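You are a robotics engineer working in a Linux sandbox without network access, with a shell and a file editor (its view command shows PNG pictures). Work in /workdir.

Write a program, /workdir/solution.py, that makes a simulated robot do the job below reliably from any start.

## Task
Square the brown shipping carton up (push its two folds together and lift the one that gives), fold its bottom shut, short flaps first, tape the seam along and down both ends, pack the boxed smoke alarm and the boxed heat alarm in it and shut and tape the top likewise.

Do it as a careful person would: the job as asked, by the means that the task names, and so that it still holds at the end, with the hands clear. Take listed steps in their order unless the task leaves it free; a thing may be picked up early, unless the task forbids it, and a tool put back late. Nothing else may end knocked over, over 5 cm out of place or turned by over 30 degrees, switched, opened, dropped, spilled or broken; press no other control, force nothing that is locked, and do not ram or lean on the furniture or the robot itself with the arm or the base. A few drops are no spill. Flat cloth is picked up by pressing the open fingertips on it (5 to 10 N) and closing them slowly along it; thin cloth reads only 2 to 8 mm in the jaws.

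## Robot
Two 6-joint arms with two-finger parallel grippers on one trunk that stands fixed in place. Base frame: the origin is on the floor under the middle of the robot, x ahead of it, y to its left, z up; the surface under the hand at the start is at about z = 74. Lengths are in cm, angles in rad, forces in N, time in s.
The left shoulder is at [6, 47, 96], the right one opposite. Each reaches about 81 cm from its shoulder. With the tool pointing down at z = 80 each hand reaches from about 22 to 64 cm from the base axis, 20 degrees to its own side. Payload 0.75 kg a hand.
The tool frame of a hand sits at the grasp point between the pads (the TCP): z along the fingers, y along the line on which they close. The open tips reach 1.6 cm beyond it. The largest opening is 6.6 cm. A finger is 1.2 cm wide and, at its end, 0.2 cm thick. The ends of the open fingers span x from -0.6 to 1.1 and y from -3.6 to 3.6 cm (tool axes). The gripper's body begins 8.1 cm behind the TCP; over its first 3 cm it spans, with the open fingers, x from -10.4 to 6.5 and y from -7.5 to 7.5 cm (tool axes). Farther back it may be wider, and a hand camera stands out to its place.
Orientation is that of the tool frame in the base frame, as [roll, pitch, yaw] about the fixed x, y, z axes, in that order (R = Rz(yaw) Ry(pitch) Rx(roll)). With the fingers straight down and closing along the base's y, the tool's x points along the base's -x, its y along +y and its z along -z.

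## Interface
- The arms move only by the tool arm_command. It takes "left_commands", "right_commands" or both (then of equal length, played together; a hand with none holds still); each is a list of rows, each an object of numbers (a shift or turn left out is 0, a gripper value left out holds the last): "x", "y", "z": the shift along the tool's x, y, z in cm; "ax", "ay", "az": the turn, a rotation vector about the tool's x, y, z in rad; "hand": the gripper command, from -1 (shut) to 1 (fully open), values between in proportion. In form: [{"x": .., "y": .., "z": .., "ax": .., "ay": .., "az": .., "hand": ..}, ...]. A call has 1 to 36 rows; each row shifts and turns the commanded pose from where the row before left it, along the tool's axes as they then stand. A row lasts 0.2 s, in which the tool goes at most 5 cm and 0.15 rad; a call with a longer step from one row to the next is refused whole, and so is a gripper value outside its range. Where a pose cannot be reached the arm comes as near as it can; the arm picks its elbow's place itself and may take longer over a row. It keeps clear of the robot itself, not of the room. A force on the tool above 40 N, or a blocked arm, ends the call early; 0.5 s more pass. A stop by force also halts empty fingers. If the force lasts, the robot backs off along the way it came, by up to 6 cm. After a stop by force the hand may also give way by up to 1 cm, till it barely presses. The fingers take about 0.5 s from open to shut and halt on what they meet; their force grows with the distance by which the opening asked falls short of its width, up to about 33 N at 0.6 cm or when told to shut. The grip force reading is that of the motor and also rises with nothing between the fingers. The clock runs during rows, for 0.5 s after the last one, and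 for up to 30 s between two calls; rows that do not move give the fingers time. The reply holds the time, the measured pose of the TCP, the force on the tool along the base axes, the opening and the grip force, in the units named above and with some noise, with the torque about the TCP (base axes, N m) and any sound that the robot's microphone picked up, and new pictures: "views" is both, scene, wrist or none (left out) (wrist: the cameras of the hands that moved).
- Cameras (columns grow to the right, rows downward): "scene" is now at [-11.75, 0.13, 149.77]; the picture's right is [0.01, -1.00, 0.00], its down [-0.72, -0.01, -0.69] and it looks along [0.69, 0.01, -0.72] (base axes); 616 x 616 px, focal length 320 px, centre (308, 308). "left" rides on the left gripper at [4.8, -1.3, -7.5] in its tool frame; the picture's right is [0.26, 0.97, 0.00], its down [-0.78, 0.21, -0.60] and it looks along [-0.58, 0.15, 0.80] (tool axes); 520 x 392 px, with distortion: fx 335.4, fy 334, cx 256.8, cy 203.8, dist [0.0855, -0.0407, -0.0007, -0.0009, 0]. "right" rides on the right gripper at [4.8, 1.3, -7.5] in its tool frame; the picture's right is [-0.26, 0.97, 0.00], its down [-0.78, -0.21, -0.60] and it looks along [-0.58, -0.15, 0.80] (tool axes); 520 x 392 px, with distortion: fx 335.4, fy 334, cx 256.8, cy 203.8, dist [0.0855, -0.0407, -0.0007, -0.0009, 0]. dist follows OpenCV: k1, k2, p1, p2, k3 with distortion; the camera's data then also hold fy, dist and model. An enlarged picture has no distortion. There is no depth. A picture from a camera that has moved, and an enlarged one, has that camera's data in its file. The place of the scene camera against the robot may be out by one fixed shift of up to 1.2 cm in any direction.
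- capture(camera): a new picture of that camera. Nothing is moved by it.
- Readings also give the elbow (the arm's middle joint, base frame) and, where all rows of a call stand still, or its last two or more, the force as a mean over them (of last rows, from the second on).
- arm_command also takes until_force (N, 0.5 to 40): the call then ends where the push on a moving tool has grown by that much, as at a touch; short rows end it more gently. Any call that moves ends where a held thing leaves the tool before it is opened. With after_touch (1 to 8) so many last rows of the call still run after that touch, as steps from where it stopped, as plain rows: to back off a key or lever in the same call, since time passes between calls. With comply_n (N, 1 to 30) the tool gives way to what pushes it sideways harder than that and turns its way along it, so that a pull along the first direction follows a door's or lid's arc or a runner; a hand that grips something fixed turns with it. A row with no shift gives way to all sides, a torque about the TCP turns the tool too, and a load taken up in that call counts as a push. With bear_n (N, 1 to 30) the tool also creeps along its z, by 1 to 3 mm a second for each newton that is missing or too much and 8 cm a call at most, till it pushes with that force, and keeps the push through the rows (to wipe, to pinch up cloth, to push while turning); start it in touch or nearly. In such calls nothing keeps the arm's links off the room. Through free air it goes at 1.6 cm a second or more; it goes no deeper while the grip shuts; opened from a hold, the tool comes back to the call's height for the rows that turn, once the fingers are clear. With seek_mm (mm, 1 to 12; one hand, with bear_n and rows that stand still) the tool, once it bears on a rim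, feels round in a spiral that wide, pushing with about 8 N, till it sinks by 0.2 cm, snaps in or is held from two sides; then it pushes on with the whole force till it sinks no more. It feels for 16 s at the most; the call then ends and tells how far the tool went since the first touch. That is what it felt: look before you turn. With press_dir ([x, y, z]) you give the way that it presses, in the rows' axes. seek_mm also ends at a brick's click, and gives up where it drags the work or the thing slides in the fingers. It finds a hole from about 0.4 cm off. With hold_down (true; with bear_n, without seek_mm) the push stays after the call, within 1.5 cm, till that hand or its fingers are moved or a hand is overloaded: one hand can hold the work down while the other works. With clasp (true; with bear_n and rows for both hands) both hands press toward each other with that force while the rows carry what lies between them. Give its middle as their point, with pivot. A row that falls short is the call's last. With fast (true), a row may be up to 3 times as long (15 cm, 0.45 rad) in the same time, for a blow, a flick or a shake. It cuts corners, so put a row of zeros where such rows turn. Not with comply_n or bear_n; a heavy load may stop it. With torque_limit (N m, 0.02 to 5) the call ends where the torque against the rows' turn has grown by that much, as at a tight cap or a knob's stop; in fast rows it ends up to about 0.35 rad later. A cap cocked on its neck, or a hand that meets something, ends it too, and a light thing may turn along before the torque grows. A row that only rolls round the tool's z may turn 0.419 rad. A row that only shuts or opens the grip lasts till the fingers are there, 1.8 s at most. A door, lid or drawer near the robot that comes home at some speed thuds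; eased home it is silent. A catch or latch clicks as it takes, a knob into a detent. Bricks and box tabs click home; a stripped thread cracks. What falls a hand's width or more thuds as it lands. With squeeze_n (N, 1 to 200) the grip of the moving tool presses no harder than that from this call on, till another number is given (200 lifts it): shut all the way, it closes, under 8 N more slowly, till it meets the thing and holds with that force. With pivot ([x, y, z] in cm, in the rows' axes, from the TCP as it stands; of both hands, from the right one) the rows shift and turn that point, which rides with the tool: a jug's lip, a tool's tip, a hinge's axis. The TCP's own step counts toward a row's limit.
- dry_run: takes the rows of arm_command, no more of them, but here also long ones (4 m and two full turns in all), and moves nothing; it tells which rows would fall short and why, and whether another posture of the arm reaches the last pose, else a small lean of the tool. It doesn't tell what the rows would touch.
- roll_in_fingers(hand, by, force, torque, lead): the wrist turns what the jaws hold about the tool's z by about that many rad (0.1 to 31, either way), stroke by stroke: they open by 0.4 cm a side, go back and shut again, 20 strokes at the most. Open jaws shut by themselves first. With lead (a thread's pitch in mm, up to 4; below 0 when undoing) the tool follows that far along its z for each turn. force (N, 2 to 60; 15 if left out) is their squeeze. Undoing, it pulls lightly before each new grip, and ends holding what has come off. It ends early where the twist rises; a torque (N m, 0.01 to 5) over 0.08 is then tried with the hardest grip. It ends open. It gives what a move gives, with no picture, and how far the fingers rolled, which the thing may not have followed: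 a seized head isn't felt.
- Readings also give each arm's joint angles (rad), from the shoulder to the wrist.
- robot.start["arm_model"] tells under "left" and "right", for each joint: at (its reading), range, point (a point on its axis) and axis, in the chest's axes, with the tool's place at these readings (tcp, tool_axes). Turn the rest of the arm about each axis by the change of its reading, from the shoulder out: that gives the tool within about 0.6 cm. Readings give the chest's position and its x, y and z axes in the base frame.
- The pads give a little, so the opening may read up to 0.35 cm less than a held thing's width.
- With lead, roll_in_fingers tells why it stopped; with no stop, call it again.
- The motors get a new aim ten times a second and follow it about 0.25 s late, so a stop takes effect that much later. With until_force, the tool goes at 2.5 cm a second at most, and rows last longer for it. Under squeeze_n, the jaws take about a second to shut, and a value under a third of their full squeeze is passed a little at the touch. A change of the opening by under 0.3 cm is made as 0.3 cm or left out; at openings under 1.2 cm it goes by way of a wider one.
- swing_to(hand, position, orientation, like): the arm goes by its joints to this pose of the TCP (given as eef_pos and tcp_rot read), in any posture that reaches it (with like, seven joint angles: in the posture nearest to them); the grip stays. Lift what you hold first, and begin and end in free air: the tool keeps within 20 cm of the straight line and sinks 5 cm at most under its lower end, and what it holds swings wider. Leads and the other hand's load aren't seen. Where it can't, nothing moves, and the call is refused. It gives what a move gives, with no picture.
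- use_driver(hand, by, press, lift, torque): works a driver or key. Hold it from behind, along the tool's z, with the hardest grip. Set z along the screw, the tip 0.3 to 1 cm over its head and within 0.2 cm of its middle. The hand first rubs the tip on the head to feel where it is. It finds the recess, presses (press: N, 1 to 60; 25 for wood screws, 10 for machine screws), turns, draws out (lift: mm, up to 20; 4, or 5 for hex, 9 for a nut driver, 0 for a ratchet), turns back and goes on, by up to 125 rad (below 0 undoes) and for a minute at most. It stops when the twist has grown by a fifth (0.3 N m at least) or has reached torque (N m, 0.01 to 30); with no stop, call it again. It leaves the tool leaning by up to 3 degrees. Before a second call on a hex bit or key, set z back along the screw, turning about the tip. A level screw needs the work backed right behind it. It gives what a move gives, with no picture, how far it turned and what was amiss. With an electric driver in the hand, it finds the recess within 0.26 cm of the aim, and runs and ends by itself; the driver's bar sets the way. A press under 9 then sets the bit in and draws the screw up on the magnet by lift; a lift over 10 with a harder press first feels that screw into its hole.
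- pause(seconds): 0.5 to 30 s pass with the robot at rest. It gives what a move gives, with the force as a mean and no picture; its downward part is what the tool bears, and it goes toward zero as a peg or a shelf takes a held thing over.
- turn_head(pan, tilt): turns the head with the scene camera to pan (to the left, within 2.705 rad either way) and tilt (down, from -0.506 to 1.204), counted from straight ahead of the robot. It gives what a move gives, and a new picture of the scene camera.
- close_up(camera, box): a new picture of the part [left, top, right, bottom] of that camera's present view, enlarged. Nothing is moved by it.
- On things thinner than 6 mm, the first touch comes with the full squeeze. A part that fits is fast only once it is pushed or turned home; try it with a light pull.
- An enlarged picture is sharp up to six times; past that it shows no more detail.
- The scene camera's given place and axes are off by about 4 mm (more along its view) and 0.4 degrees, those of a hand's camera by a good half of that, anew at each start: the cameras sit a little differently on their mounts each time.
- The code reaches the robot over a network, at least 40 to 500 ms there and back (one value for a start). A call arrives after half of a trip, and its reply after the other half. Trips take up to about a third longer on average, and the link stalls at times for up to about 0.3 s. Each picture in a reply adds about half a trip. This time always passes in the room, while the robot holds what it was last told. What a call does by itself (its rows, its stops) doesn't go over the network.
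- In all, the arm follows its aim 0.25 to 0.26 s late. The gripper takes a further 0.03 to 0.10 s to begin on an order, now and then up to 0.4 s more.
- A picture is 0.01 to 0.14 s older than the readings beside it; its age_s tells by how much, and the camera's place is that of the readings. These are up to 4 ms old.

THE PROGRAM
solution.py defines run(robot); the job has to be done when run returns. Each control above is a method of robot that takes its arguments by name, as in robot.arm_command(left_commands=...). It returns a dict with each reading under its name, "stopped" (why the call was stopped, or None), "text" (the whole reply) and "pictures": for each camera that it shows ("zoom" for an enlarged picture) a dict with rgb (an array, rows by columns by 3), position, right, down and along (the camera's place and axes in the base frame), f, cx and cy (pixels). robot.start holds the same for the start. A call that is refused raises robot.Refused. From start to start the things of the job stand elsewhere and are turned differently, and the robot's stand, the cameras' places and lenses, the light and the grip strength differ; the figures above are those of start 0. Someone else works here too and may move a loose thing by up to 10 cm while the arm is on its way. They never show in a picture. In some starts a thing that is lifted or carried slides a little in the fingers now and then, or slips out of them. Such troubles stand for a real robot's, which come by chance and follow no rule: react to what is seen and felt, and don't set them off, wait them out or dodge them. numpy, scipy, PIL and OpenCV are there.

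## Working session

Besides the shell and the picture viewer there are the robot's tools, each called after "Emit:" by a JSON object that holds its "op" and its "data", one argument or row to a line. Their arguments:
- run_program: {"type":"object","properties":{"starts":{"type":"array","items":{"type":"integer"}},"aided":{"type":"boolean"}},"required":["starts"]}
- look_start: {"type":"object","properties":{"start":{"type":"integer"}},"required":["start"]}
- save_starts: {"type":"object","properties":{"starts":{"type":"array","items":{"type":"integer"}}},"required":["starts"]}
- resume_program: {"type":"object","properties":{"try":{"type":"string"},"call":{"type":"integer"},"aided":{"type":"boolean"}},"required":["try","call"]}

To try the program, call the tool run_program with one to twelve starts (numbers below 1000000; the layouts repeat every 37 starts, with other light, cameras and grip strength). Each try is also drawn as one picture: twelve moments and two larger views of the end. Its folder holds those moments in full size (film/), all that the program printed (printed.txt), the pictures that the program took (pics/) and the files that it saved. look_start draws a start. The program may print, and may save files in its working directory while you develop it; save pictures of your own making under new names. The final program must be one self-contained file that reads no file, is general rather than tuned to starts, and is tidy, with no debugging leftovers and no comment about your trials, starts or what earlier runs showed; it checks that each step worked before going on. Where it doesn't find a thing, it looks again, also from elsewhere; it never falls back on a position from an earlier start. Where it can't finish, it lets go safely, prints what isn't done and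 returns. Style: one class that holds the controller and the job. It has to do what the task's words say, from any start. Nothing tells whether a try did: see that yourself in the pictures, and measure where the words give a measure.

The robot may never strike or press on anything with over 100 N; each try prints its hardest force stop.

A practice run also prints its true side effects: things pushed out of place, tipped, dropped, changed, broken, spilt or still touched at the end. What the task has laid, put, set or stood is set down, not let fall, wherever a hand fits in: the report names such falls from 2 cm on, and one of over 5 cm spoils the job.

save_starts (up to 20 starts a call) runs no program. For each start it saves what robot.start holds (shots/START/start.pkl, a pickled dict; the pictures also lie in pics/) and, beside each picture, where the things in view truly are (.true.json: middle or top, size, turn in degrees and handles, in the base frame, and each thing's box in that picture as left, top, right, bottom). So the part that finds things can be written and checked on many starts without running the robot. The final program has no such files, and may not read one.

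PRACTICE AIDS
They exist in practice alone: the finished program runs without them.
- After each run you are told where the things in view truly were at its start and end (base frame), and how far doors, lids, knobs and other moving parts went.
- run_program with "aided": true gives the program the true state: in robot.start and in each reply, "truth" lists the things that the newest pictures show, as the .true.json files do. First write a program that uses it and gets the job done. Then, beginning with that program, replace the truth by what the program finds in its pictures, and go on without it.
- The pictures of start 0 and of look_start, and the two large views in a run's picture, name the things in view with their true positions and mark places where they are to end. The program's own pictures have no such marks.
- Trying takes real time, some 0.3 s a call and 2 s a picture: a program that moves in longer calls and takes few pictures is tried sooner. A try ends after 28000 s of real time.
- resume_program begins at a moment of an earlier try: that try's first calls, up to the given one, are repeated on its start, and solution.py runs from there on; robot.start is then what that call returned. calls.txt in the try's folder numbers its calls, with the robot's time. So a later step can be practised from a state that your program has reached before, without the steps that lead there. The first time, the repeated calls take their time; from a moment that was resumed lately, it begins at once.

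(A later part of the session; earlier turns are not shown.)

Emit:
{"op": "run_program", "data": {
  "starts": [237,238,239,240,241,242,243,244,245,246,247,248]
}}

```text
start 237: the program ran to its end; ended at 1045 s after 481 calls; force stops 0; side effects: none; picture: runs/195_start237/film.png
truly, at the start (base frame, cm): brown shipping carton middle [42.2, -13.6, 74.2], turned -95.0 degrees; boxed smoke alarm middle [35.0, 18.5, 79.2], turned -89.0 degrees; brown shipping carton inside top [36.5, -13.0, 82.8], turned -95.0 degrees; boxed heat alarm middle [52.0, 17.8, 79.2], turned -13.0 degrees; brown shipping carton left bottom flap middle [32.3, -9.1, 74.9], turned to 0.0 degrees (shut 90.0, open 0.0); brown shipping carton front bottom flap middle [31.6, -12.5, 74.2], turned to 0.0 degrees (shut 90.0, open 0.0); brown shipping carton left wall middle [42.5, -10.1, 74.9], turned to 2.0 degrees (shut 90.0, open 0.0); brown shipping carton back bottom flap middle [30.0, -29.5, 75.2], turned to 0.0 degrees (shut 90.0, open 0.0); brown shipping carton back wall middle [40.6, -30.5, 75.2], turned to 178.0 degrees (shut 90.0, open 0.0); brown shipping carton left top flap middle [52.7, -11.0, 74.9], turned to 0.0 degrees (shut 90.0, open 0.0); brown shipping carton front top flap middle [52.8, -14.6, 74.2], turned to 0.0 degrees (shut 90.0, open 0.0); brown shipping carton back top flap middle [51.2, -31.5, 75.2], turned to 0.0 degrees (shut 90.0, open 0.0)
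truly, at the end (base frame, cm): brown shipping carton middle [43.5, -8.2, 80.5], turned -43.0 degrees; boxed smoke alarm middle [41.7, -18.4, 79.9], turned 135.0 degrees; boxed heat alarm middle [33.8, -10.7, 79.9], turned 136.0 degrees; brown shipping carton back top flap middle [34.9, -18.0, 86.8], turned to 90.2 degrees (shut 90.0, open 0.0); brown shipping carton right top flap middle [43.5, -20.1, 86.4], turned to 90.0 degrees (shut 90.0, open 0.0); brown shipping carton back wall middle [31.9, -21.2, 80.5], turned to 90.8 degrees (shut 90.0, open 0.0); brown shipping carton right wall middle [46.7, -23.0, 80.5], turned to 89.2 degrees (shut 90.0, open 0.0); brown shipping carton front top flap middle [40.6, -11.4, 86.8], turned to 90.3 degrees (shut 90.0, open 0.0); brown shipping carton left top flap middle [32.0, -9.4, 86.4], turned to 90.0 degrees (shut 90.0, open 0.0); red tape gun middle [43.4, -54.0, 76.9], turned 3.0 degrees
truly, parts that move: brown shipping carton left bottom flap turns from 90 (shut) to 0 (open) degrees: 0 at the start, 0 to 106 on the way, 89.7 at the end; brown shipping carton front bottom flap turns from 90 (shut) to 0 (open) degrees: 0 at the start, -4.3 to 90.3 on the way, 90 at the end; brown shipping carton left wall turns from 90 (shut) to 0 (open) degrees: 2 at the start, 2 to 135 on the way, 89.2 at the end; brown shipping carton back bottom flap turns from 90 (shut) to 0 (open) degrees: 0 at the start, -5.3 to 90.3 on the way, 90 at the end; brown shipping carton back wall turns from 90 (shut) to 0 (open) degrees: 178 at the start, 45 to 178 on the way, 90.8 at the end; brown shipping carton left top flap turns from 90 (shut) to 0 (open) degrees: 0 at the start, 0 to 97.9 on the way, 90 at the end; brown shipping carton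 front top flap turns from 90 (shut) to 0 (open) degrees: 0 at the start, -9.1 to 90.3 on the way, 90.3 at the end; brown shipping carton back top flap turns from 90 (shut) to 0 (open) degrees: 0 at the start, -7.1 to 90.3 on the way, 90.2 at the end

start 238: the program ran to its end; ended at 948 s after 513 calls; force stops 0; side effects: none; picture: runs/195_start238/film.png
truly, at the start (base frame, cm): boxed smoke alarm middle [31.4, 2.4, 79.2], turned -2.0 degrees; brown shipping carton inside top [25.5, -21.9, 82.8], turned -83.0 degrees; boxed heat alarm middle [49.2, 7.4, 79.2], turned -175.0 degrees; brown shipping carton back wall middle [33.3, -38.0, 75.2], turned to 178.0 degrees (shut 90.0, open 0.0); brown shipping carton back top flap middle [43.9, -36.7, 75.2], turned to 0.0 degrees (shut 90.0, open 0.0); brown shipping carton left top flap middle [40.8, -16.4, 74.9], turned to 0.0 degrees (shut 90.0, open 0.0); brown shipping carton left wall middle [30.7, -17.7, 74.9], turned to 2.0 degrees (shut 90.0, open 0.0); brown shipping carton front top flap middle [41.7, -19.8, 74.2], turned to 0.0 degrees (shut 90.0, open 0.0); brown shipping carton back bottom flap middle [22.8, -39.4, 75.2], turned to 0.0 degrees (shut 90.0, open 0.0); brown shipping carton left bottom flap middle [20.5, -19.0, 74.9], turned to 0.0 degrees (shut 90.0, open 0.0); carton leaflet middle [70.1, -18.8, 87.3], turned -90.0 degrees
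truly, at the end (base frame, cm): brown shipping carton middle [43.1, -7.5, 80.5], turned -42.0 degrees; boxed smoke alarm middle [41.4, -17.4, 79.9], turned -45.0 degrees; boxed heat alarm middle [33.4, -10.2, 79.9], turned -45.0 degrees; brown shipping carton back top flap middle [34.5, -17.3, 86.8], turned to 90.2 degrees (shut 90.0, open 0.0); brown shipping carton right top flap middle [43.2, -19.3, 86.4], turned to 90.0 degrees (shut 90.0, open 0.0); brown shipping carton back wall middle [31.6, -20.5, 80.5], turned to 90.3 degrees (shut 90.0, open 0.0); brown shipping carton right wall middle [46.4, -22.2, 80.5], turned to 89.7 degrees (shut 90.0, open 0.0); brown shipping carton front top flap middle [40.2, -10.8, 86.8], turned to 90.3 degrees (shut 90.0, open 0.0); brown shipping carton left top flap middle [31.5, -8.8, 86.4], turned to 90.0 degrees (shut 90.0, open 0.0); red tape gun middle [37.8, -64.2, 76.9], turned 2.0 degrees
truly, parts that move: brown shipping carton back wall turns from 90 (shut) to 0 (open) degrees: 178 at the start, 45 to 178 on the way, 90.3 at the end; brown shipping carton back top flap turns from 90 (shut) to 0 (open) degrees: 0 at the start, -6.8 to 90.3 on the way, 90.2 at the end; brown shipping carton left top flap turns from 90 (shut) to 0 (open) degrees: 0 at the start, 0 to 98.1 on the way, 90 at the end; brown shipping carton left wall turns from 90 (shut) to 0 (open) degrees: 2 at the start, 2 to 135 on the way, 89.7 at the end; brown shipping carton front top flap turns from 90 (shut) to 0 (open) degrees: 0 at the start, -10 to 90.3 on the way, 90.3 at the end; brown shipping carton back bottom flap turns from 90 (shut) to 0 (open) degrees: 0 at the start, -5.8 to 90.3 on the way, 90 at the end; brown shipping carton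 left bottom flap turns from 90 (shut) to 0 (open) degrees: 0 at the start, 0 to 99.5 on the way, 89.7 at the end; brown shipping carton front bottom flap turns from 90 (shut) to 0 (open) degrees: 0 at the start, -5.1 to 90.3 on the way, 90 at the end

start 239: the program ran to its end; ended at 849 s after 481 calls; force stops 0; side effects: none; picture: runs/195_start239/film.png
truly, at the start (base frame, cm): boxed smoke alarm middle [39.9, 11.9, 79.2], turned 75.0 degrees; brown shipping carton inside top [32.5, -16.3, 82.8], turned -77.0 degrees; boxed heat alarm middle [52.1, 14.0, 79.2], turned -132.0 degrees; brown shipping carton left bottom flap middle [27.3, -13.9, 74.9], turned to 0.0 degrees (shut 90.0, open 0.0); brown shipping carton front bottom flap middle [27.7, -17.4, 74.2], turned to 0.0 degrees (shut 90.0, open 0.0); brown shipping carton left wall middle [37.3, -11.6, 74.9], turned to 2.0 degrees (shut 90.0, open 0.0); brown shipping carton back bottom flap middle [31.5, -34.0, 75.2], turned to 0.0 degrees (shut 90.0, open 0.0); brown shipping carton back wall middle [41.9, -31.6, 75.2], turned to 178.0 degrees (shut 90.0, open 0.0); brown shipping carton left top flap middle [47.2, -9.3, 74.9], turned to 0.0 degrees (shut 90.0, open 0.0); brown shipping carton front top flap middle [48.4, -12.6, 74.2], turned to 0.0 degrees (shut 90.0, open 0.0)
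truly, at the end (base frame, cm): brown shipping carton middle [42.8, -8.0, 80.5], turned -43.0 degrees; brown shipping carton back top flap middle [34.0, -17.7, 86.8], turned to 90.0 degrees (shut 90.0, open 0.0); brown shipping carton right top flap middle [42.8, -19.8, 86.4], turned to 89.8 degrees (shut 90.0, open 0.0); brown shipping carton back wall middle [31.1, -20.9, 80.5], turned to 90.2 degrees (shut 90.0, open 0.0); brown shipping carton right wall middle [46.0, -22.7, 80.5], turned to 89.8 degrees (shut 90.0, open 0.0); brown shipping carton front top flap middle [39.9, -11.2, 86.8], turned to 90.1 degrees (shut 90.0, open 0.0); brown shipping carton left top flap middle [31.2, -9.1, 86.4], turned to 89.8 degrees (shut 90.0, open 0.0); red tape gun middle [43.4, -53.8, 76.9], turned 5.0 degrees
truly, parts that move: brown shipping carton left bottom flap turns from 90 (shut) to 0 (open) degrees: 0 at the start, 0 to 100.9 on the way, 89.7 at the end; brown shipping carton front bottom flap turns from 90 (shut) to 0 (open) degrees: 0 at the start, -4.5 to 90.3 on the way, 90 at the end; brown shipping carton left wall turns from 90 (shut) to 0 (open) degrees: 2 at the start, 2 to 134.8 on the way, 89.8 at the end; brown shipping carton back bottom flap turns from 90 (shut) to 0 (open) degrees: 0 at the start, -3.6 to 90.3 on the way, 90 at the end; brown shipping carton back wall turns from 90 (shut) to 0 (open) degrees: 178 at the start, 45.2 to 178 on the way, 90.2 at the end; brown shipping carton left top flap turns from 90 (shut) to 0 (open) degrees: 0 at the start, 0 to 97.8 on the way, 89.8 at the end; brown shipping carton front top flap turns from 90 (shut) to 0 (open) degrees: 0 at the start, -7.2 to 90.1 on the way, 90.1 at the end; brown shipping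 carton back top flap turns from 90 (shut) to 0 (open) degrees: 0 at the start, -8.9 to 90.3 on the way, 90 at the end

start 240: the program ran to its end; ended at 856 s after 485 calls; force stops 0; side effects: none; picture: runs/195_start240/film.png
truly, at the start (base frame, cm): brown shipping carton middle [44.0, -5.5, 74.2], turned -90.0 degrees; boxed smoke alarm middle [48.3, 14.7, 79.2], turned -145.0 degrees; brown shipping carton inside top [38.3, -5.5, 82.8], turned -90.0 degrees; boxed heat alarm middle [48.6, 25.2, 79.2], turned 161.0 degrees; brown shipping carton front bottom flap middle [33.4, -5.5, 74.2], turned to 0.0 degrees (shut 90.0, open 0.0); brown shipping carton left bottom flap middle [33.8, -2.0, 74.9], turned to 0.0 degrees (shut 90.0, open 0.0); brown shipping carton left wall middle [44.0, -2.0, 74.9], turned to 2.0 degrees (shut 90.0, open 0.0); brown shipping carton back bottom flap middle [33.4, -22.5, 75.2], turned to 0.0 degrees (shut 90.0, open 0.0); brown shipping carton back wall middle [44.0, -22.5, 75.2], turned to 178.0 degrees (shut 90.0, open 0.0); brown shipping carton left top flap middle [54.2, -2.0, 74.9], turned to 0.0 degrees (shut 90.0, open 0.0); brown shipping carton front top flap middle [54.6, -5.5, 74.2], turned to 0.0 degrees (shut 90.0, open 0.0); brown shipping carton back top flap middle [54.6, -22.5, 75.2], turned to 0.0 degrees (shut 90.0, open 0.0)
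truly, at the end (base frame, cm): brown shipping carton middle [43.6, -7.3, 80.5], turned -42.0 degrees; boxed smoke alarm middle [42.1, -17.1, 79.9], turned -39.0 degrees; boxed heat alarm middle [33.3, -9.4, 79.9], turned 141.0 degrees; brown shipping carton back top flap middle [35.0, -17.1, 86.9], turned to 88.7 degrees (shut 90.0, open 0.0); brown shipping carton right top flap middle [43.8, -19.0, 86.4], turned to 89.8 degrees (shut 90.0, open 0.0); brown shipping carton back wall middle [32.1, -20.3, 80.5], turned to 90.2 degrees (shut 90.0, open 0.0); brown shipping carton right wall middle [47.0, -21.9, 80.5], turned to 89.8 degrees (shut 90.0, open 0.0); brown shipping carton front top flap middle [40.8, -10.5, 86.8], turned to 90.1 degrees (shut 90.0, open 0.0); brown shipping carton left top flap middle [32.0, -8.6, 86.4], turned to 89.8 degrees (shut 90.0, open 0.0); red tape gun middle [48.0, -48.4, 76.9], turned 6.0 degrees
truly, parts that move: brown shipping carton front bottom flap turns from 90 (shut) to 0 (open) degrees: 0 at the start, -4.3 to 90.2 on the way, 90 at the end; brown shipping carton left bottom flap turns from 90 (shut) to 0 (open) degrees: 0 at the start, 0 to 96.9 on the way, 89.7 at the end; brown shipping carton left wall turns from 90 (shut) to 0 (open) degrees: 2 at the start, 2 to 135 on the way, 89.8 at the end; brown shipping carton back bottom flap turns from 90 (shut) to 0 (open) degrees: 0 at the start, -2.5 to 90.3 on the way, 90 at the end; brown shipping carton back wall turns from 90 (shut) to 0 (open) degrees: 178 at the start, 45 to 178 on the way, 90.2 at the end; brown shipping carton left top flap turns from 90 (shut) to 0 (open) degrees: 0 at the start, 0 to 97.8 on the way, 89.8 at the end; brown shipping carton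 front top flap turns from 90 (shut) to 0 (open) degrees: 0 at the start, -6.4 to 90.3 on the way, 90.1 at the end; brown shipping carton back top flap turns from 90 (shut) to 0 (open) degrees: 0 at the start, -5.6 to 90.3 on the way, 88.7 at the end

start 241: the program ran to its end; ended at 922 s after 486 calls; force stops 0; side effects: none; picture: runs/195_start241/film.png
truly, at the start (base frame, cm): boxed smoke alarm middle [38.1, 12.5, 79.2], turned 178.0 degrees; brown shipping carton inside top [33.9, -9.4, 82.8], turned -92.0 degrees; boxed heat alarm middle [60.7, 11.9, 79.2], turned 23.0 degrees; brown shipping carton left bottom flap middle [29.5, -5.7, 74.9], turned to 0.0 degrees (shut 90.0, open 0.0); brown shipping carton front bottom flap middle [29.0, -9.2, 74.2], turned to 0.0 degrees (shut 90.0, open 0.0); brown shipping carton left wall middle [39.8, -6.1, 74.9], turned to 2.0 degrees (shut 90.0, open 0.0); brown shipping carton back bottom flap middle [28.3, -26.2, 75.2], turned to 0.0 degrees (shut 90.0, open 0.0); brown shipping carton back wall middle [38.9, -26.6, 75.2], turned to 178.0 degrees (shut 90.0, open 0.0); brown shipping carton left top flap middle [50.0, -6.5, 74.9], turned to 0.0 degrees (shut 90.0, open 0.0); brown shipping carton front top flap middle [50.2, -10.1, 74.2], turned to 0.0 degrees (shut 90.0, open 0.0); brown shipping carton back top flap middle [49.5, -27.0, 75.2], turned to 0.0 degrees (shut 90.0, open 0.0); carton leaflet middle [69.6, -18.1, 87.3], turned -82.0 degrees
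truly, at the end (base frame, cm): brown shipping carton middle [43.5, -7.8, 80.5], turned -42.0 degrees; brown shipping carton back top flap middle [34.8, -17.6, 86.8], turned to 90.2 degrees (shut 90.0, open 0.0); brown shipping carton right top flap middle [43.6, -19.6, 86.4], turned to 90.0 degrees (shut 90.0, open 0.0); brown shipping carton back wall middle [31.9, -20.8, 80.5], turned to 90.2 degrees (shut 90.0, open 0.0); brown shipping carton right wall middle [46.8, -22.5, 80.5], turned to 89.8 degrees (shut 90.0, open 0.0); brown shipping carton front top flap middle [40.6, -11.1, 86.8], turned to 90.3 degrees (shut 90.0, open 0.0); brown shipping carton left top flap middle [31.9, -9.1, 86.4], turned to 90.0 degrees (shut 90.0, open 0.0); red tape gun middle [43.3, -53.9, 76.9], turned 4.0 degrees
truly, parts that move: brown shipping carton left bottom flap turns from 90 (shut) to 0 (open) degrees: 0 at the start, 0 to 102.8 on the way, 89.7 at the end; brown shipping carton front bottom flap turns from 90 (shut) to 0 (open) degrees: 0 at the start, -5.4 to 90.3 on the way, 90 at the end; brown shipping carton left wall turns from 90 (shut) to 0 (open) degrees: 2 at the start, 2 to 135 on the way, 89.8 at the end; brown shipping carton back bottom flap turns from 90 (shut) to 0 (open) degrees: 0 at the start, -6.3 to 90.3 on the way, 90 at the end; brown shipping carton back wall turns from 90 (shut) to 0 (open) degrees: 178 at the start, 45 to 178 on the way, 90.2 at the end; brown shipping carton left top flap turns from 90 (shut) to 0 (open) degrees: 0 at the start, 0 to 98.1 on the way, 90 at the end; brown shipping carton front top flap turns from 90 (shut) to 0 (open) degrees: 0 at the start, -9.2 to 90.3 on the way, 90.3 at the end; brown shipping carton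 back top flap turns from 90 (shut) to 0 (open) degrees: 0 at the start, -8.3 to 90.3 on the way, 90.2 at the end

start 242: the program ran to its end; ended at 851 s after 480 calls; force stops 0; side effects: none; picture: runs/195_start242/film.png
truly, at the start (base frame, cm): boxed smoke alarm middle [39.4, 6.1, 79.2], turned 48.0 degrees; brown shipping carton inside top [40.2, -20.3, 82.8], turned -98.0 degrees; boxed heat alarm middle [57.9, 4.8, 79.2], turned 152.0 degrees; brown shipping carton back bottom flap middle [33.0, -36.4, 75.2], turned to 0.0 degrees (shut 90.0, open 0.0); brown shipping carton back wall middle [43.5, -37.9, 75.2], turned to 178.0 degrees (shut 90.0, open 0.0); brown shipping carton front bottom flap middle [35.3, -19.6, 74.2], turned to 0.0 degrees (shut 90.0, open 0.0); brown shipping carton left bottom flap middle [36.2, -16.2, 74.9], turned to 0.0 degrees (shut 90.0, open 0.0); brown shipping carton left wall middle [46.3, -17.6, 74.9], turned to 2.0 degrees (shut 90.0, open 0.0); brown shipping carton back top flap middle [54.0, -39.4, 75.2], turned to 0.0 degrees (shut 90.0, open 0.0); brown shipping carton front top flap middle [56.4, -22.6, 74.2], turned to 0.0 degrees (shut 90.0, open 0.0); brown shipping carton left top flap middle [56.5, -19.0, 74.9], turned to 0.0 degrees (shut 90.0, open 0.0); carton leaflet middle [72.4, -42.0, 87.3], turned -98.0 degrees; red tape gun middle [42.4, -63.8, 76.9], turned 5.0 degrees
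truly, at the end (base frame, cm): brown shipping carton middle [42.8, -7.5, 80.5], turned -40.0 degrees; brown shipping carton back top flap middle [34.4, -17.5, 86.8], turned to 90.1 degrees (shut 90.0, open 0.0); brown shipping carton right top flap middle [43.2, -19.3, 86.4], turned to 90.0 degrees (shut 90.0, open 0.0); brown shipping carton back wall middle [31.6, -20.8, 80.5], turned to 90.3 degrees (shut 90.0, open 0.0); brown shipping carton front top flap middle [40.0, -10.8, 86.8], turned to 90.3 degrees (shut 90.0, open 0.0); brown shipping carton right wall middle [46.5, -22.1, 80.5], turned to 89.7 degrees (shut 90.0, open 0.0); brown shipping carton left top flap middle [31.2, -9.1, 86.4], turned to 90.0 degrees (shut 90.0, open 0.0); red tape gun middle [43.0, -63.3, 76.9], turned 7.0 degrees
truly, parts that move: brown shipping carton back bottom flap turns from 90 (shut) to 0 (open) degrees: 0 at the start, -3.7 to 90.3 on the way, 90 at the end; brown shipping carton back wall turns from 90 (shut) to 0 (open) degrees: 178 at the start, 45 to 178 on the way, 90.3 at the end; brown shipping carton front bottom flap turns from 90 (shut) to 0 (open) degrees: 0 at the start, -3.3 to 90.3 on the way, 90 at the end; brown shipping carton left bottom flap turns from 90 (shut) to 0 (open) degrees: 0 at the start, 0 to 101.5 on the way, 89.7 at the end; brown shipping carton left wall turns from 90 (shut) to 0 (open) degrees: 2 at the start, 2 to 135 on the way, 89.7 at the end; brown shipping carton back top flap turns from 90 (shut) to 0 (open) degrees: 0 at the start, -7.9 to 90.3 on the way, 90.1 at the end; brown shipping carton front top flap turns from 90 (shut) to 0 (open) degrees: 0 at the start, -6.4 to 90.3 on the way, 90.3 at the end; brown shipping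 carton left top flap turns from 90 (shut) to 0 (open) degrees: 0 at the start, 0 to 97.8 on the way, 90 at the end

start 243: the program ran to its end; ended at 831 s after 469 calls; force stops 0; side effects: none; picture: runs/195_start243/film.png
truly, at the start (base frame, cm): boxed smoke alarm middle [36.4, 11.9, 79.2], turned 14.0 degrees; brown shipping carton inside top [34.4, -7.6, 82.8], turned -78.0 degrees; boxed heat alarm middle [54.9, 16.3, 79.2], turned 180.0 degrees; brown shipping carton front bottom flap middle [29.6, -8.7, 74.2], turned to 0.0 degrees (shut 90.0, open 0.0); brown shipping carton left bottom flap middle [29.3, -5.2, 74.9], turned to 0.0 degrees (shut 90.0, open 0.0); brown shipping carton back bottom flap middle [33.2, -25.3, 75.2], turned to 0.0 degrees (shut 90.0, open 0.0); brown shipping carton left wall middle [39.3, -3.0, 74.9], turned to 2.0 degrees (shut 90.0, open 0.0); brown shipping carton back wall middle [43.6, -23.1, 75.2], turned to 178.0 degrees (shut 90.0, open 0.0); brown shipping carton left top flap middle [49.3, -0.9, 74.9], turned to 0.0 degrees (shut 90.0, open 0.0); brown shipping carton front top flap middle [50.4, -4.2, 74.2], turned to 0.0 degrees (shut 90.0, open 0.0); brown shipping carton back top flap middle [54.0, -20.8, 75.2], turned to 0.0 degrees (shut 90.0, open 0.0)
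truly, at the end (base frame, cm): brown shipping carton middle [43.6, -7.9, 80.5], turned -42.0 degrees; brown shipping carton back top flap middle [34.9, -17.6, 86.8], turned to 90.1 degrees (shut 90.0, open 0.0); brown shipping carton right top flap middle [43.6, -19.6, 86.4], turned to 90.0 degrees (shut 90.0, open 0.0); brown shipping carton back wall middle [32.0, -20.8, 80.5], turned to 90.4 degrees (shut 90.0, open 0.0); brown shipping carton front top flap middle [40.7, -11.1, 86.8], turned to 90.3 degrees (shut 90.0, open 0.0); brown shipping carton right wall middle [46.8, -22.5, 80.5], turned to 89.6 degrees (shut 90.0, open 0.0); brown shipping carton left top flap middle [32.0, -9.0, 86.4], turned to 90.0 degrees (shut 90.0, open 0.0); red tape gun middle [48.1, -59.2, 76.9], turned 6.0 degrees
truly, parts that move: brown shipping carton front bottom flap turns from 90 (shut) to 0 (open) degrees: 0 at the start, -4.8 to 90.3 on the way, 90 at the end; brown shipping carton left bottom flap turns from 90 (shut) to 0 (open) degrees: 0 at the start, 0 to 108.5 on the way, 89.7 at the end; brown shipping carton back bottom flap turns from 90 (shut) to 0 (open) degrees: 0 at the start, -3.1 to 90.3 on the way, 90 at the end; brown shipping carton left wall turns from 90 (shut) to 0 (open) degrees: 2 at the start, 2 to 135 on the way, 89.6 at the end; brown shipping carton back wall turns from 90 (shut) to 0 (open) degrees: 178 at the start, 45 to 178 on the way, 90.4 at the end; brown shipping carton left top flap turns from 90 (shut) to 0 (open) degrees: 0 at the start, 0 to 98.1 on the way, 90 at the end; brown shipping carton front top flap turns from 90 (shut) to 0 (open) degrees: 0 at the start, -6.2 to 90.3 on the way, 90.3 at the end; brown shipping carton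 back top flap turns from 90 (shut) to 0 (open) degrees: 0 at the start, -6.5 to 90.3 on the way, 90.1 at the end

start 244: the program ran to its end; ended at 981 s after 476 calls; force stops 0; side effects: none; picture: runs/195_start244/film.png
truly, at the start (base frame, cm): brown shipping carton middle [47.3, -10.0, 74.2], turned -90.0 degrees; boxed smoke alarm middle [32.7, 12.4, 79.2], turned 73.0 degrees; brown shipping carton inside top [41.6, -10.0, 82.8], turned -90.0 degrees; boxed heat alarm middle [47.5, 12.1, 79.2], turned 43.0 degrees; brown shipping carton left bottom flap middle [37.0, -6.5, 74.9], turned to 0.0 degrees (shut 90.0, open 0.0); brown shipping carton back bottom flap middle [36.7, -27.0, 75.2], turned to 0.0 degrees (shut 90.0, open 0.0); brown shipping carton front bottom flap middle [36.6, -10.0, 74.2], turned to 0.0 degrees (shut 90.0, open 0.0); brown shipping carton left wall middle [47.2, -6.4, 74.9], turned to 2.0 degrees (shut 90.0, open 0.0); brown shipping carton back wall middle [47.4, -26.9, 75.2], turned to 178.0 degrees (shut 90.0, open 0.0); brown shipping carton left top flap middle [57.5, -6.4, 74.9], turned to 0.0 degrees (shut 90.0, open 0.0)
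truly, at the end (base frame, cm): brown shipping carton middle [42.9, -8.0, 80.5], turned -41.0 degrees; boxed smoke alarm middle [41.4, -17.8, 79.9], turned -37.0 degrees; boxed heat alarm middle [32.8, -10.5, 79.9], turned 141.0 degrees; brown shipping carton back top flap middle [34.5, -18.0, 86.8], turned to 89.9 degrees (shut 90.0, open 0.0); brown shipping carton right top flap middle [43.1, -19.8, 86.4], turned to 89.7 degrees (shut 90.0, open 0.0); brown shipping carton back wall middle [31.6, -21.2, 80.5], turned to 90.8 degrees (shut 90.0, open 0.0); brown shipping carton front top flap middle [40.0, -11.2, 86.9], turned to 88.3 degrees (shut 90.0, open 0.0); brown shipping carton right wall middle [46.4, -22.6, 80.5], turned to 89.2 degrees (shut 90.0, open 0.0); brown shipping carton left top flap middle [31.3, -9.4, 86.4], turned to 89.7 degrees (shut 90.0, open 0.0); red tape gun middle [48.2, -48.4, 76.9], turned 6.0 degrees
truly, parts that move: brown shipping carton left bottom flap turns from 90 (shut) to 0 (open) degrees: 0 at the start, 0 to 96.7 on the way, 89.7 at the end; brown shipping carton back bottom flap turns from 90 (shut) to 0 (open) degrees: 0 at the start, -2.7 to 90 on the way, 90 at the end; brown shipping carton front bottom flap turns from 90 (shut) to 0 (open) degrees: 0 at the start, -4.9 to 90.3 on the way, 90 at the end; brown shipping carton left wall turns from 90 (shut) to 0 (open) degrees: 2 at the start, 2 to 134.3 on the way, 89.2 at the end; brown shipping carton back wall turns from 90 (shut) to 0 (open) degrees: 178 at the start, 45.7 to 178 on the way, 90.8 at the end; brown shipping carton left top flap turns from 90 (shut) to 0 (open) degrees: 0 at the start, 0 to 94.9 on the way, 89.7 at the end; brown shipping carton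 back top flap turns from 90 (shut) to 0 (open) degrees: 0 at the start, -9.3 to 90.3 on the way, 89.9 at the end; brown shipping carton right bottom flap turns from 90 (shut) to 0 (open) degrees: -0 at the start, -0 to 97.9 on the way, 89.7 at the end

start 245: the program ran to its end; ended at 952 s after 495 calls; force stops 0; side effects: none; picture: runs/195_start245/film.png
truly, at the start (base frame, cm): brown shipping carton middle [40.2, -15.5, 74.2], turned -73.0 degrees; boxed smoke alarm middle [34.6, 9.2, 79.2], turned 108.0 degrees; brown shipping carton inside top [34.7, -17.2, 82.8], turned -73.0 degrees; boxed heat alarm middle [55.4, 6.4, 79.2], turned -167.0 degrees; brown shipping carton left bottom flap middle [29.4, -15.2, 74.9], turned to 0.0 degrees (shut 90.0, open 0.0); brown shipping carton front bottom flap middle [30.0, -18.6, 74.2], turned to 0.0 degrees (shut 90.0, open 0.0); brown shipping carton left wall middle [39.2, -12.2, 74.9], turned to 2.0 degrees (shut 90.0, open 0.0); brown shipping carton left top flap middle [48.9, -9.1, 74.9], turned to 0.0 degrees (shut 90.0, open 0.0); brown shipping carton back bottom flap middle [35.0, -34.9, 75.2], turned to 0.0 degrees (shut 90.0, open 0.0); brown shipping carton front top flap middle [50.4, -12.4, 74.2], turned to 0.0 degrees (shut 90.0, open 0.0); brown shipping carton back wall middle [45.2, -31.8, 75.2], turned to 178.0 degrees (shut 90.0, open 0.0); brown shipping carton back top flap middle [55.3, -28.6, 75.2], turned to 0.0 degrees (shut 90.0, open 0.0)
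truly, at the end (base frame, cm): brown shipping carton middle [43.3, -8.2, 80.5], turned -43.0 degrees; boxed smoke alarm middle [41.1, -18.1, 79.9], turned 133.0 degrees; boxed heat alarm middle [33.2, -10.6, 79.9], turned 135.0 degrees; brown shipping carton back top flap middle [34.5, -17.8, 86.8], turned to 90.2 degrees (shut 90.0, open 0.0); brown shipping carton right top flap middle [43.2, -20.0, 86.4], turned to 90.0 degrees (shut 90.0, open 0.0); brown shipping carton back wall middle [31.5, -21.0, 80.5], turned to 90.2 degrees (shut 90.0, open 0.0); brown shipping carton right wall middle [46.3, -22.9, 80.5], turned to 89.8 degrees (shut 90.0, open 0.0); brown shipping carton front top flap middle [40.4, -11.4, 86.8], turned to 90.3 degrees (shut 90.0, open 0.0); brown shipping carton left top flap middle [31.7, -9.3, 86.4], turned to 90.0 degrees (shut 90.0, open 0.0); red tape gun middle [43.2, -63.7, 76.9], turned 3.0 degrees
truly, parts that move: brown shipping carton left bottom flap turns from 90 (shut) to 0 (open) degrees: 0 at the start, 0 to 102.8 on the way, 89.7 at the end; brown shipping carton front bottom flap turns from 90 (shut) to 0 (open) degrees: 0 at the start, -2.5 to 90.3 on the way, 90 at the end; brown shipping carton left wall turns from 90 (shut) to 0 (open) degrees: 2 at the start, 2 to 135 on the way, 89.8 at the end; brown shipping carton left top flap turns from 90 (shut) to 0 (open) degrees: 0 at the start, 0 to 97.9 on the way, 90 at the end; brown shipping carton back bottom flap turns from 90 (shut) to 0 (open) degrees: 0 at the start, -5.7 to 90.3 on the way, 90 at the end; brown shipping carton front top flap turns from 90 (shut) to 0 (open) degrees: 0 at the start, -9.8 to 90.3 on the way, 90.3 at the end; brown shipping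 carton back wall turns from 90 (shut) to 0 (open) degrees: 178 at the start, 45 to 178 on the way, 90.2 at the end; brown shipping carton back top flap turns from 90 (shut) to 0 (open) degrees: 0 at the start, -6.8 to 90.3 on the way, 90.2 at the end

start 246: the program ran to its end; ended at 1028 s after 507 calls; force stops 0; side effects: none; picture: runs/195_start246/film.png
truly, at the start (base frame, cm): boxed smoke alarm middle [37.6, 9.0, 79.2], turned -16.0 degrees; brown shipping carton inside top [32.8, -12.1, 82.8], turned -91.0 degrees; boxed heat alarm middle [60.8, 3.9, 79.2], turned 156.0 degrees; brown shipping carton back wall middle [38.3, -29.2, 75.2], turned to 178.0 degrees (shut 90.0, open 0.0); brown shipping carton left wall middle [38.5, -8.7, 74.9], turned to 2.0 degrees (shut 90.0, open 0.0); brown shipping carton front bottom flap middle [27.9, -12.1, 74.2], turned to 0.0 degrees (shut 90.0, open 0.0); brown shipping carton back bottom flap middle [27.7, -29.1, 75.2], turned to 0.0 degrees (shut 90.0, open 0.0); brown shipping carton left bottom flap middle [28.3, -8.6, 74.9], turned to 0.0 degrees (shut 90.0, open 0.0); brown shipping carton front top flap middle [49.1, -12.3, 74.2], turned to 0.0 degrees (shut 90.0, open 0.0); brown shipping carton back top flap middle [48.9, -29.3, 75.2], turned to 0.0 degrees (shut 90.0, open 0.0); brown shipping carton left top flap middle [48.8, -8.8, 74.9], turned to 0.0 degrees (shut 90.0, open 0.0)
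truly, at the end (base frame, cm): brown shipping carton middle [43.8, -7.8, 80.5], turned -41.0 degrees; brown shipping carton back top flap middle [35.1, -17.6, 86.8], turned to 89.8 degrees (shut 90.0, open 0.0); brown shipping carton right top flap middle [43.9, -19.5, 86.4], turned to 89.7 degrees (shut 90.0, open 0.0); brown shipping carton back wall middle [32.3, -20.8, 80.5], turned to 90.1 degrees (shut 90.0, open 0.0); brown shipping carton right wall middle [47.1, -22.4, 80.5], turned to 89.9 degrees (shut 90.0, open 0.0); brown shipping carton front top flap middle [40.9, -11.0, 86.8], turned to 89.8 degrees (shut 90.0, open 0.0); brown shipping carton left top flap middle [32.1, -9.1, 86.4], turned to 89.7 degrees (shut 90.0, open 0.0); red tape gun middle [48.4, -58.7, 76.9], turned 4.0 degrees
truly, parts that move: brown shipping carton back wall turns from 90 (shut) to 0 (open) degrees: 178 at the start, 45 to 178 on the way, 90.1 at the end; brown shipping carton left wall turns from 90 (shut) to 0 (open) degrees: 2 at the start, 2 to 135 on the way, 89.9 at the end; brown shipping carton front bottom flap turns from 90 (shut) to 0 (open) degrees: 0 at the start, -4.5 to 90.3 on the way, 90 at the end; brown shipping carton back bottom flap turns from 90 (shut) to 0 (open) degrees: 0 at the start, -5.1 to 90.3 on the way, 90 at the end; brown shipping carton left bottom flap turns from 90 (shut) to 0 (open) degrees: 0 at the start, 0 to 101.2 on the way, 89.7 at the end; brown shipping carton front top flap turns from 90 (shut) to 0 (open) degrees: 0 at the start, -9.2 to 90.3 on the way, 89.8 at the end; brown shipping carton back top flap turns from 90 (shut) to 0 (open) degrees: 0 at the start, -8.5 to 90.3 on the way, 89.8 at the end; brown shipping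 carton left top flap turns from 90 (shut) to 0 (open) degrees: 0 at the start, 0 to 97.9 on the way, 89.7 at the end

start 247: the program ran to its end; ended at 871 s after 500 calls; force stops 0; side effects: none; picture: runs/195_start247/film.png
truly, at the start (base frame, cm): boxed smoke alarm middle [30.5, 14.9, 79.2], turned 122.0 degrees; brown shipping carton inside top [28.4, -13.1, 82.8], turned -92.0 degrees; boxed heat alarm middle [49.0, 9.8, 79.2], turned 39.0 degrees; brown shipping carton left wall middle [34.3, -9.8, 74.9], turned to 2.0 degrees (shut 90.0, open 0.0); brown shipping carton left bottom flap middle [24.0, -9.5, 74.9], turned to 0.0 degrees (shut 90.0, open 0.0); brown shipping carton front bottom flap middle [23.5, -12.9, 74.2], turned to 0.0 degrees (shut 90.0, open 0.0); brown shipping carton back wall middle [33.5, -30.3, 75.2], turned to 178.0 degrees (shut 90.0, open 0.0); brown shipping carton back bottom flap middle [22.9, -29.9, 75.2], turned to 0.0 degrees (shut 90.0, open 0.0); brown shipping carton left top flap middle [44.5, -10.2, 74.9], turned to 0.0 degrees (shut 90.0, open 0.0); brown shipping carton front top flap middle [44.8, -13.7, 74.2], turned to 0.0 degrees (shut 90.0, open 0.0); brown shipping carton back top flap middle [44.2, -30.7, 75.2], turned to 0.0 degrees (shut 90.0, open 0.0)
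truly, at the end (base frame, cm): brown shipping carton middle [43.4, -8.1, 80.5], turned -43.0 degrees; brown shipping carton back top flap middle [34.5, -17.7, 86.8], turned to 90.2 degrees (shut 90.0, open 0.0); brown shipping carton right top flap middle [43.2, -19.9, 86.4], turned to 90.0 degrees (shut 90.0, open 0.0); brown shipping carton back wall middle [31.6, -20.9, 80.5], turned to 90.3 degrees (shut 90.0, open 0.0); brown shipping carton right wall middle [46.4, -22.8, 80.5], turned to 89.7 degrees (shut 90.0, open 0.0); brown shipping carton front top flap middle [40.4, -11.3, 86.8], turned to 90.2 degrees (shut 90.0, open 0.0); brown shipping carton left top flap middle [31.7, -9.1, 86.4], turned to 90.0 degrees (shut 90.0, open 0.0); red tape gun middle [41.6, -54.1, 76.9], turned 5.0 degrees
truly, parts that move: brown shipping carton left wall turns from 90 (shut) to 0 (open) degrees: 2 at the start, 2 to 135 on the way, 89.7 at the end; brown shipping carton left bottom flap turns from 90 (shut) to 0 (open) degrees: 0 at the start, 0 to 100.1 on the way, 89.8 at the end; brown shipping carton front bottom flap turns from 90 (shut) to 0 (open) degrees: 0 at the start, -2.6 to 90.3 on the way, 90 at the end; brown shipping carton back wall turns from 90 (shut) to 0 (open) degrees: 178 at the start, 45 to 178 on the way, 90.3 at the end; brown shipping carton back bottom flap turns from 90 (shut) to 0 (open) degrees: 0 at the start, -4.5 to 90.3 on the way, 90 at the end; brown shipping carton left top flap turns from 90 (shut) to 0 (open) degrees: 0 at the start, 0 to 97.9 on the way, 90 at the end; brown shipping carton front top flap turns from 90 (shut) to 0 (open) degrees: 0 at the start, -8.2 to 90.3 on the way, 90.2 at the end; brown shipping carton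 back top flap turns from 90 (shut) to 0 (open) degrees: 0 at the start, -7.2 to 90.3 on the way, 90.2 at the end

start 248: the program ran to its end; ended at 991 s after 470 calls; force stops 0; side effects: none; picture: runs/195_start248/film.png
truly, at the start (base frame, cm): boxed smoke alarm middle [41.7, 24.9, 79.2], turned -30.0 degrees; brown shipping carton inside top [38.1, -9.5, 82.8], turned -79.0 degrees; boxed heat alarm middle [52.4, 12.9, 79.2], turned 33.0 degrees; brown shipping carton left bottom flap middle [33.0, -7.0, 74.9], turned to 0.0 degrees (shut 90.0, open 0.0); brown shipping carton front bottom flap middle [33.3, -10.5, 74.2], turned to 0.0 degrees (shut 90.0, open 0.0); brown shipping carton back bottom flap middle [36.6, -27.1, 75.2], turned to 0.0 degrees (shut 90.0, open 0.0); brown shipping carton left wall middle [43.0, -5.0, 74.9], turned to 2.0 degrees (shut 90.0, open 0.0); brown shipping carton back wall middle [47.0, -25.1, 75.2], turned to 178.0 degrees (shut 90.0, open 0.0); brown shipping carton left top flap middle [53.1, -3.0, 74.9], turned to 0.0 degrees (shut 90.0, open 0.0); brown shipping carton front top flap middle [54.2, -6.4, 74.2], turned to 0.0 degrees (shut 90.0, open 0.0); brown shipping carton back top flap middle [57.4, -23.0, 75.2], turned to 0.0 degrees (shut 90.0, open 0.0)
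truly, at the end (base frame, cm): brown shipping carton middle [43.9, -8.2, 80.5], turned -44.0 degrees; brown shipping carton back top flap middle [34.9, -17.7, 86.8], turned to 90.2 degrees (shut 90.0, open 0.0); brown shipping carton right top flap middle [43.6, -20.0, 86.4], turned to 90.0 degrees (shut 90.0, open 0.0); brown shipping carton back wall middle [31.9, -20.8, 80.5], turned to 90.3 degrees (shut 90.0, open 0.0); brown shipping carton right wall middle [46.7, -22.9, 80.5], turned to 89.7 degrees (shut 90.0, open 0.0); brown shipping carton front top flap middle [40.9, -11.3, 86.8], turned to 90.3 degrees (shut 90.0, open 0.0); brown shipping carton left top flap middle [32.2, -9.1, 86.4], turned to 90.0 degrees (shut 90.0, open 0.0); red tape gun middle [48.5, -48.9, 76.9], turned 3.0 degrees
truly, parts that move: brown shipping carton left bottom flap turns from 90 (shut) to 0 (open) degrees: 0 at the start, 0 to 106.9 on the way, 89.7 at the end; brown shipping carton front bottom flap turns from 90 (shut) to 0 (open) degrees: 0 at the start, -3.6 to 90.3 on the way, 90 at the end; brown shipping carton back bottom flap turns from 90 (shut) to 0 (open) degrees: 0 at the start, -4.3 to 90.3 on the way, 90 at the end; brown shipping carton left wall turns from 90 (shut) to 0 (open) degrees: 2 at the start, 2 to 135 on the way, 89.7 at the end; brown shipping carton back wall turns from 90 (shut) to 0 (open) degrees: 178 at the start, 45 to 178 on the way, 90.3 at the end; brown shipping carton left top flap turns from 90 (shut) to 0 (open) degrees: 0 at the start, 0 to 97.9 on the way, 90 at the end; brown shipping carton front top flap turns from 90 (shut) to 0 (open) degrees: 0 at the start, -8 to 90.3 on the way, 90.3 at the end; brown shipping carton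 back top flap turns from 90 (shut) to 0 (open) degrees: 0 at the start, -8.4 to 90.3 on the way, 90.2 at the end
```

```bash
cd /workdir; for d in runs/195_start*; do echo "--- $d"; cat $d/printed.txt; done; python3 chk174.py 195 0 6; cp m.png m_a.png; python3 chk174.py 195 6 12; cp m.png m_b.png; cat chk174.py
```

```text
--- runs/195_start237
--- runs/195_start238
--- runs/195_start239
--- runs/195_start240
--- runs/195_start241
--- runs/195_start242
--- runs/195_start243
--- runs/195_start244
--- runs/195_start245
--- runs/195_start246
--- runs/195_start247
--- runs/195_start248
runs/195_start237 [290, 527] 441
runs/195_start238 [308, 558] 441
runs/195_start239 [304, 526] 449
runs/195_start240 [297, 533] 454
runs/195_start241 [307, 534] 452
runs/195_start242 [305, 522] 450
runs/195_start243 [296, 512] 433
runs/195_start244 [310, 521] 449
runs/195_start245 [316, 540] 459
runs/195_start246 [331, 556] 472
runs/195_start247 [289, 504] 432
runs/195_start248 [296, 517] 436
import sys,glob,cv2,json,os,numpy as np
# chk174.py RUN first n : per try, bottom taped, packed, top taped, far end at the finish
run=sys.argv[1]; rows=[]
for d in sorted(glob.glob('runs/%s_start*'%run))[int(sys.argv[2]):][:int(sys.argv[3])]:
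    fs=sorted(glob.glob(d+'/pics/*.png')); num=[int(os.path.basename(f)[:3]) for f in fs]
    tapes=[i for i in range(1,len(fs)-3) if num[i]-num[i-1]>=35 and 'scene' in fs[i+2]]
    # the last three close-ups in a row before the top is folded
    fold=[i for i in range(tapes[0]+5,tapes[-1]) if num[i]-num[i-1]>=24][0]
    print(d,[num[i] for i in tapes],num[fold])
    pick=[fs[tapes[0]+1],fs[fold-2],fs[tapes[-1]+1]]
    ims=[]
    for f in pick:
        im=cv2.resize(cv2.imread(f),(280,280),interpolation=cv2.INTER_AREA); im=(255*(im/255.)**0.6).astype(np.uint8)
        cv2.putText(im,d.split('start')[1]+' '+os.path.basename(f)[:3],(3,14),0,0.5,(0,255,255),1); ims.append(im)
    rows.append(np.hstack(ims))
while len(rows)%2: rows.append(rows[0]*0)
cv2.imwrite('m.png',np.vstack([np.hstack(rows[i:i+2]) for i in range(0,len(rows),2)]))
```

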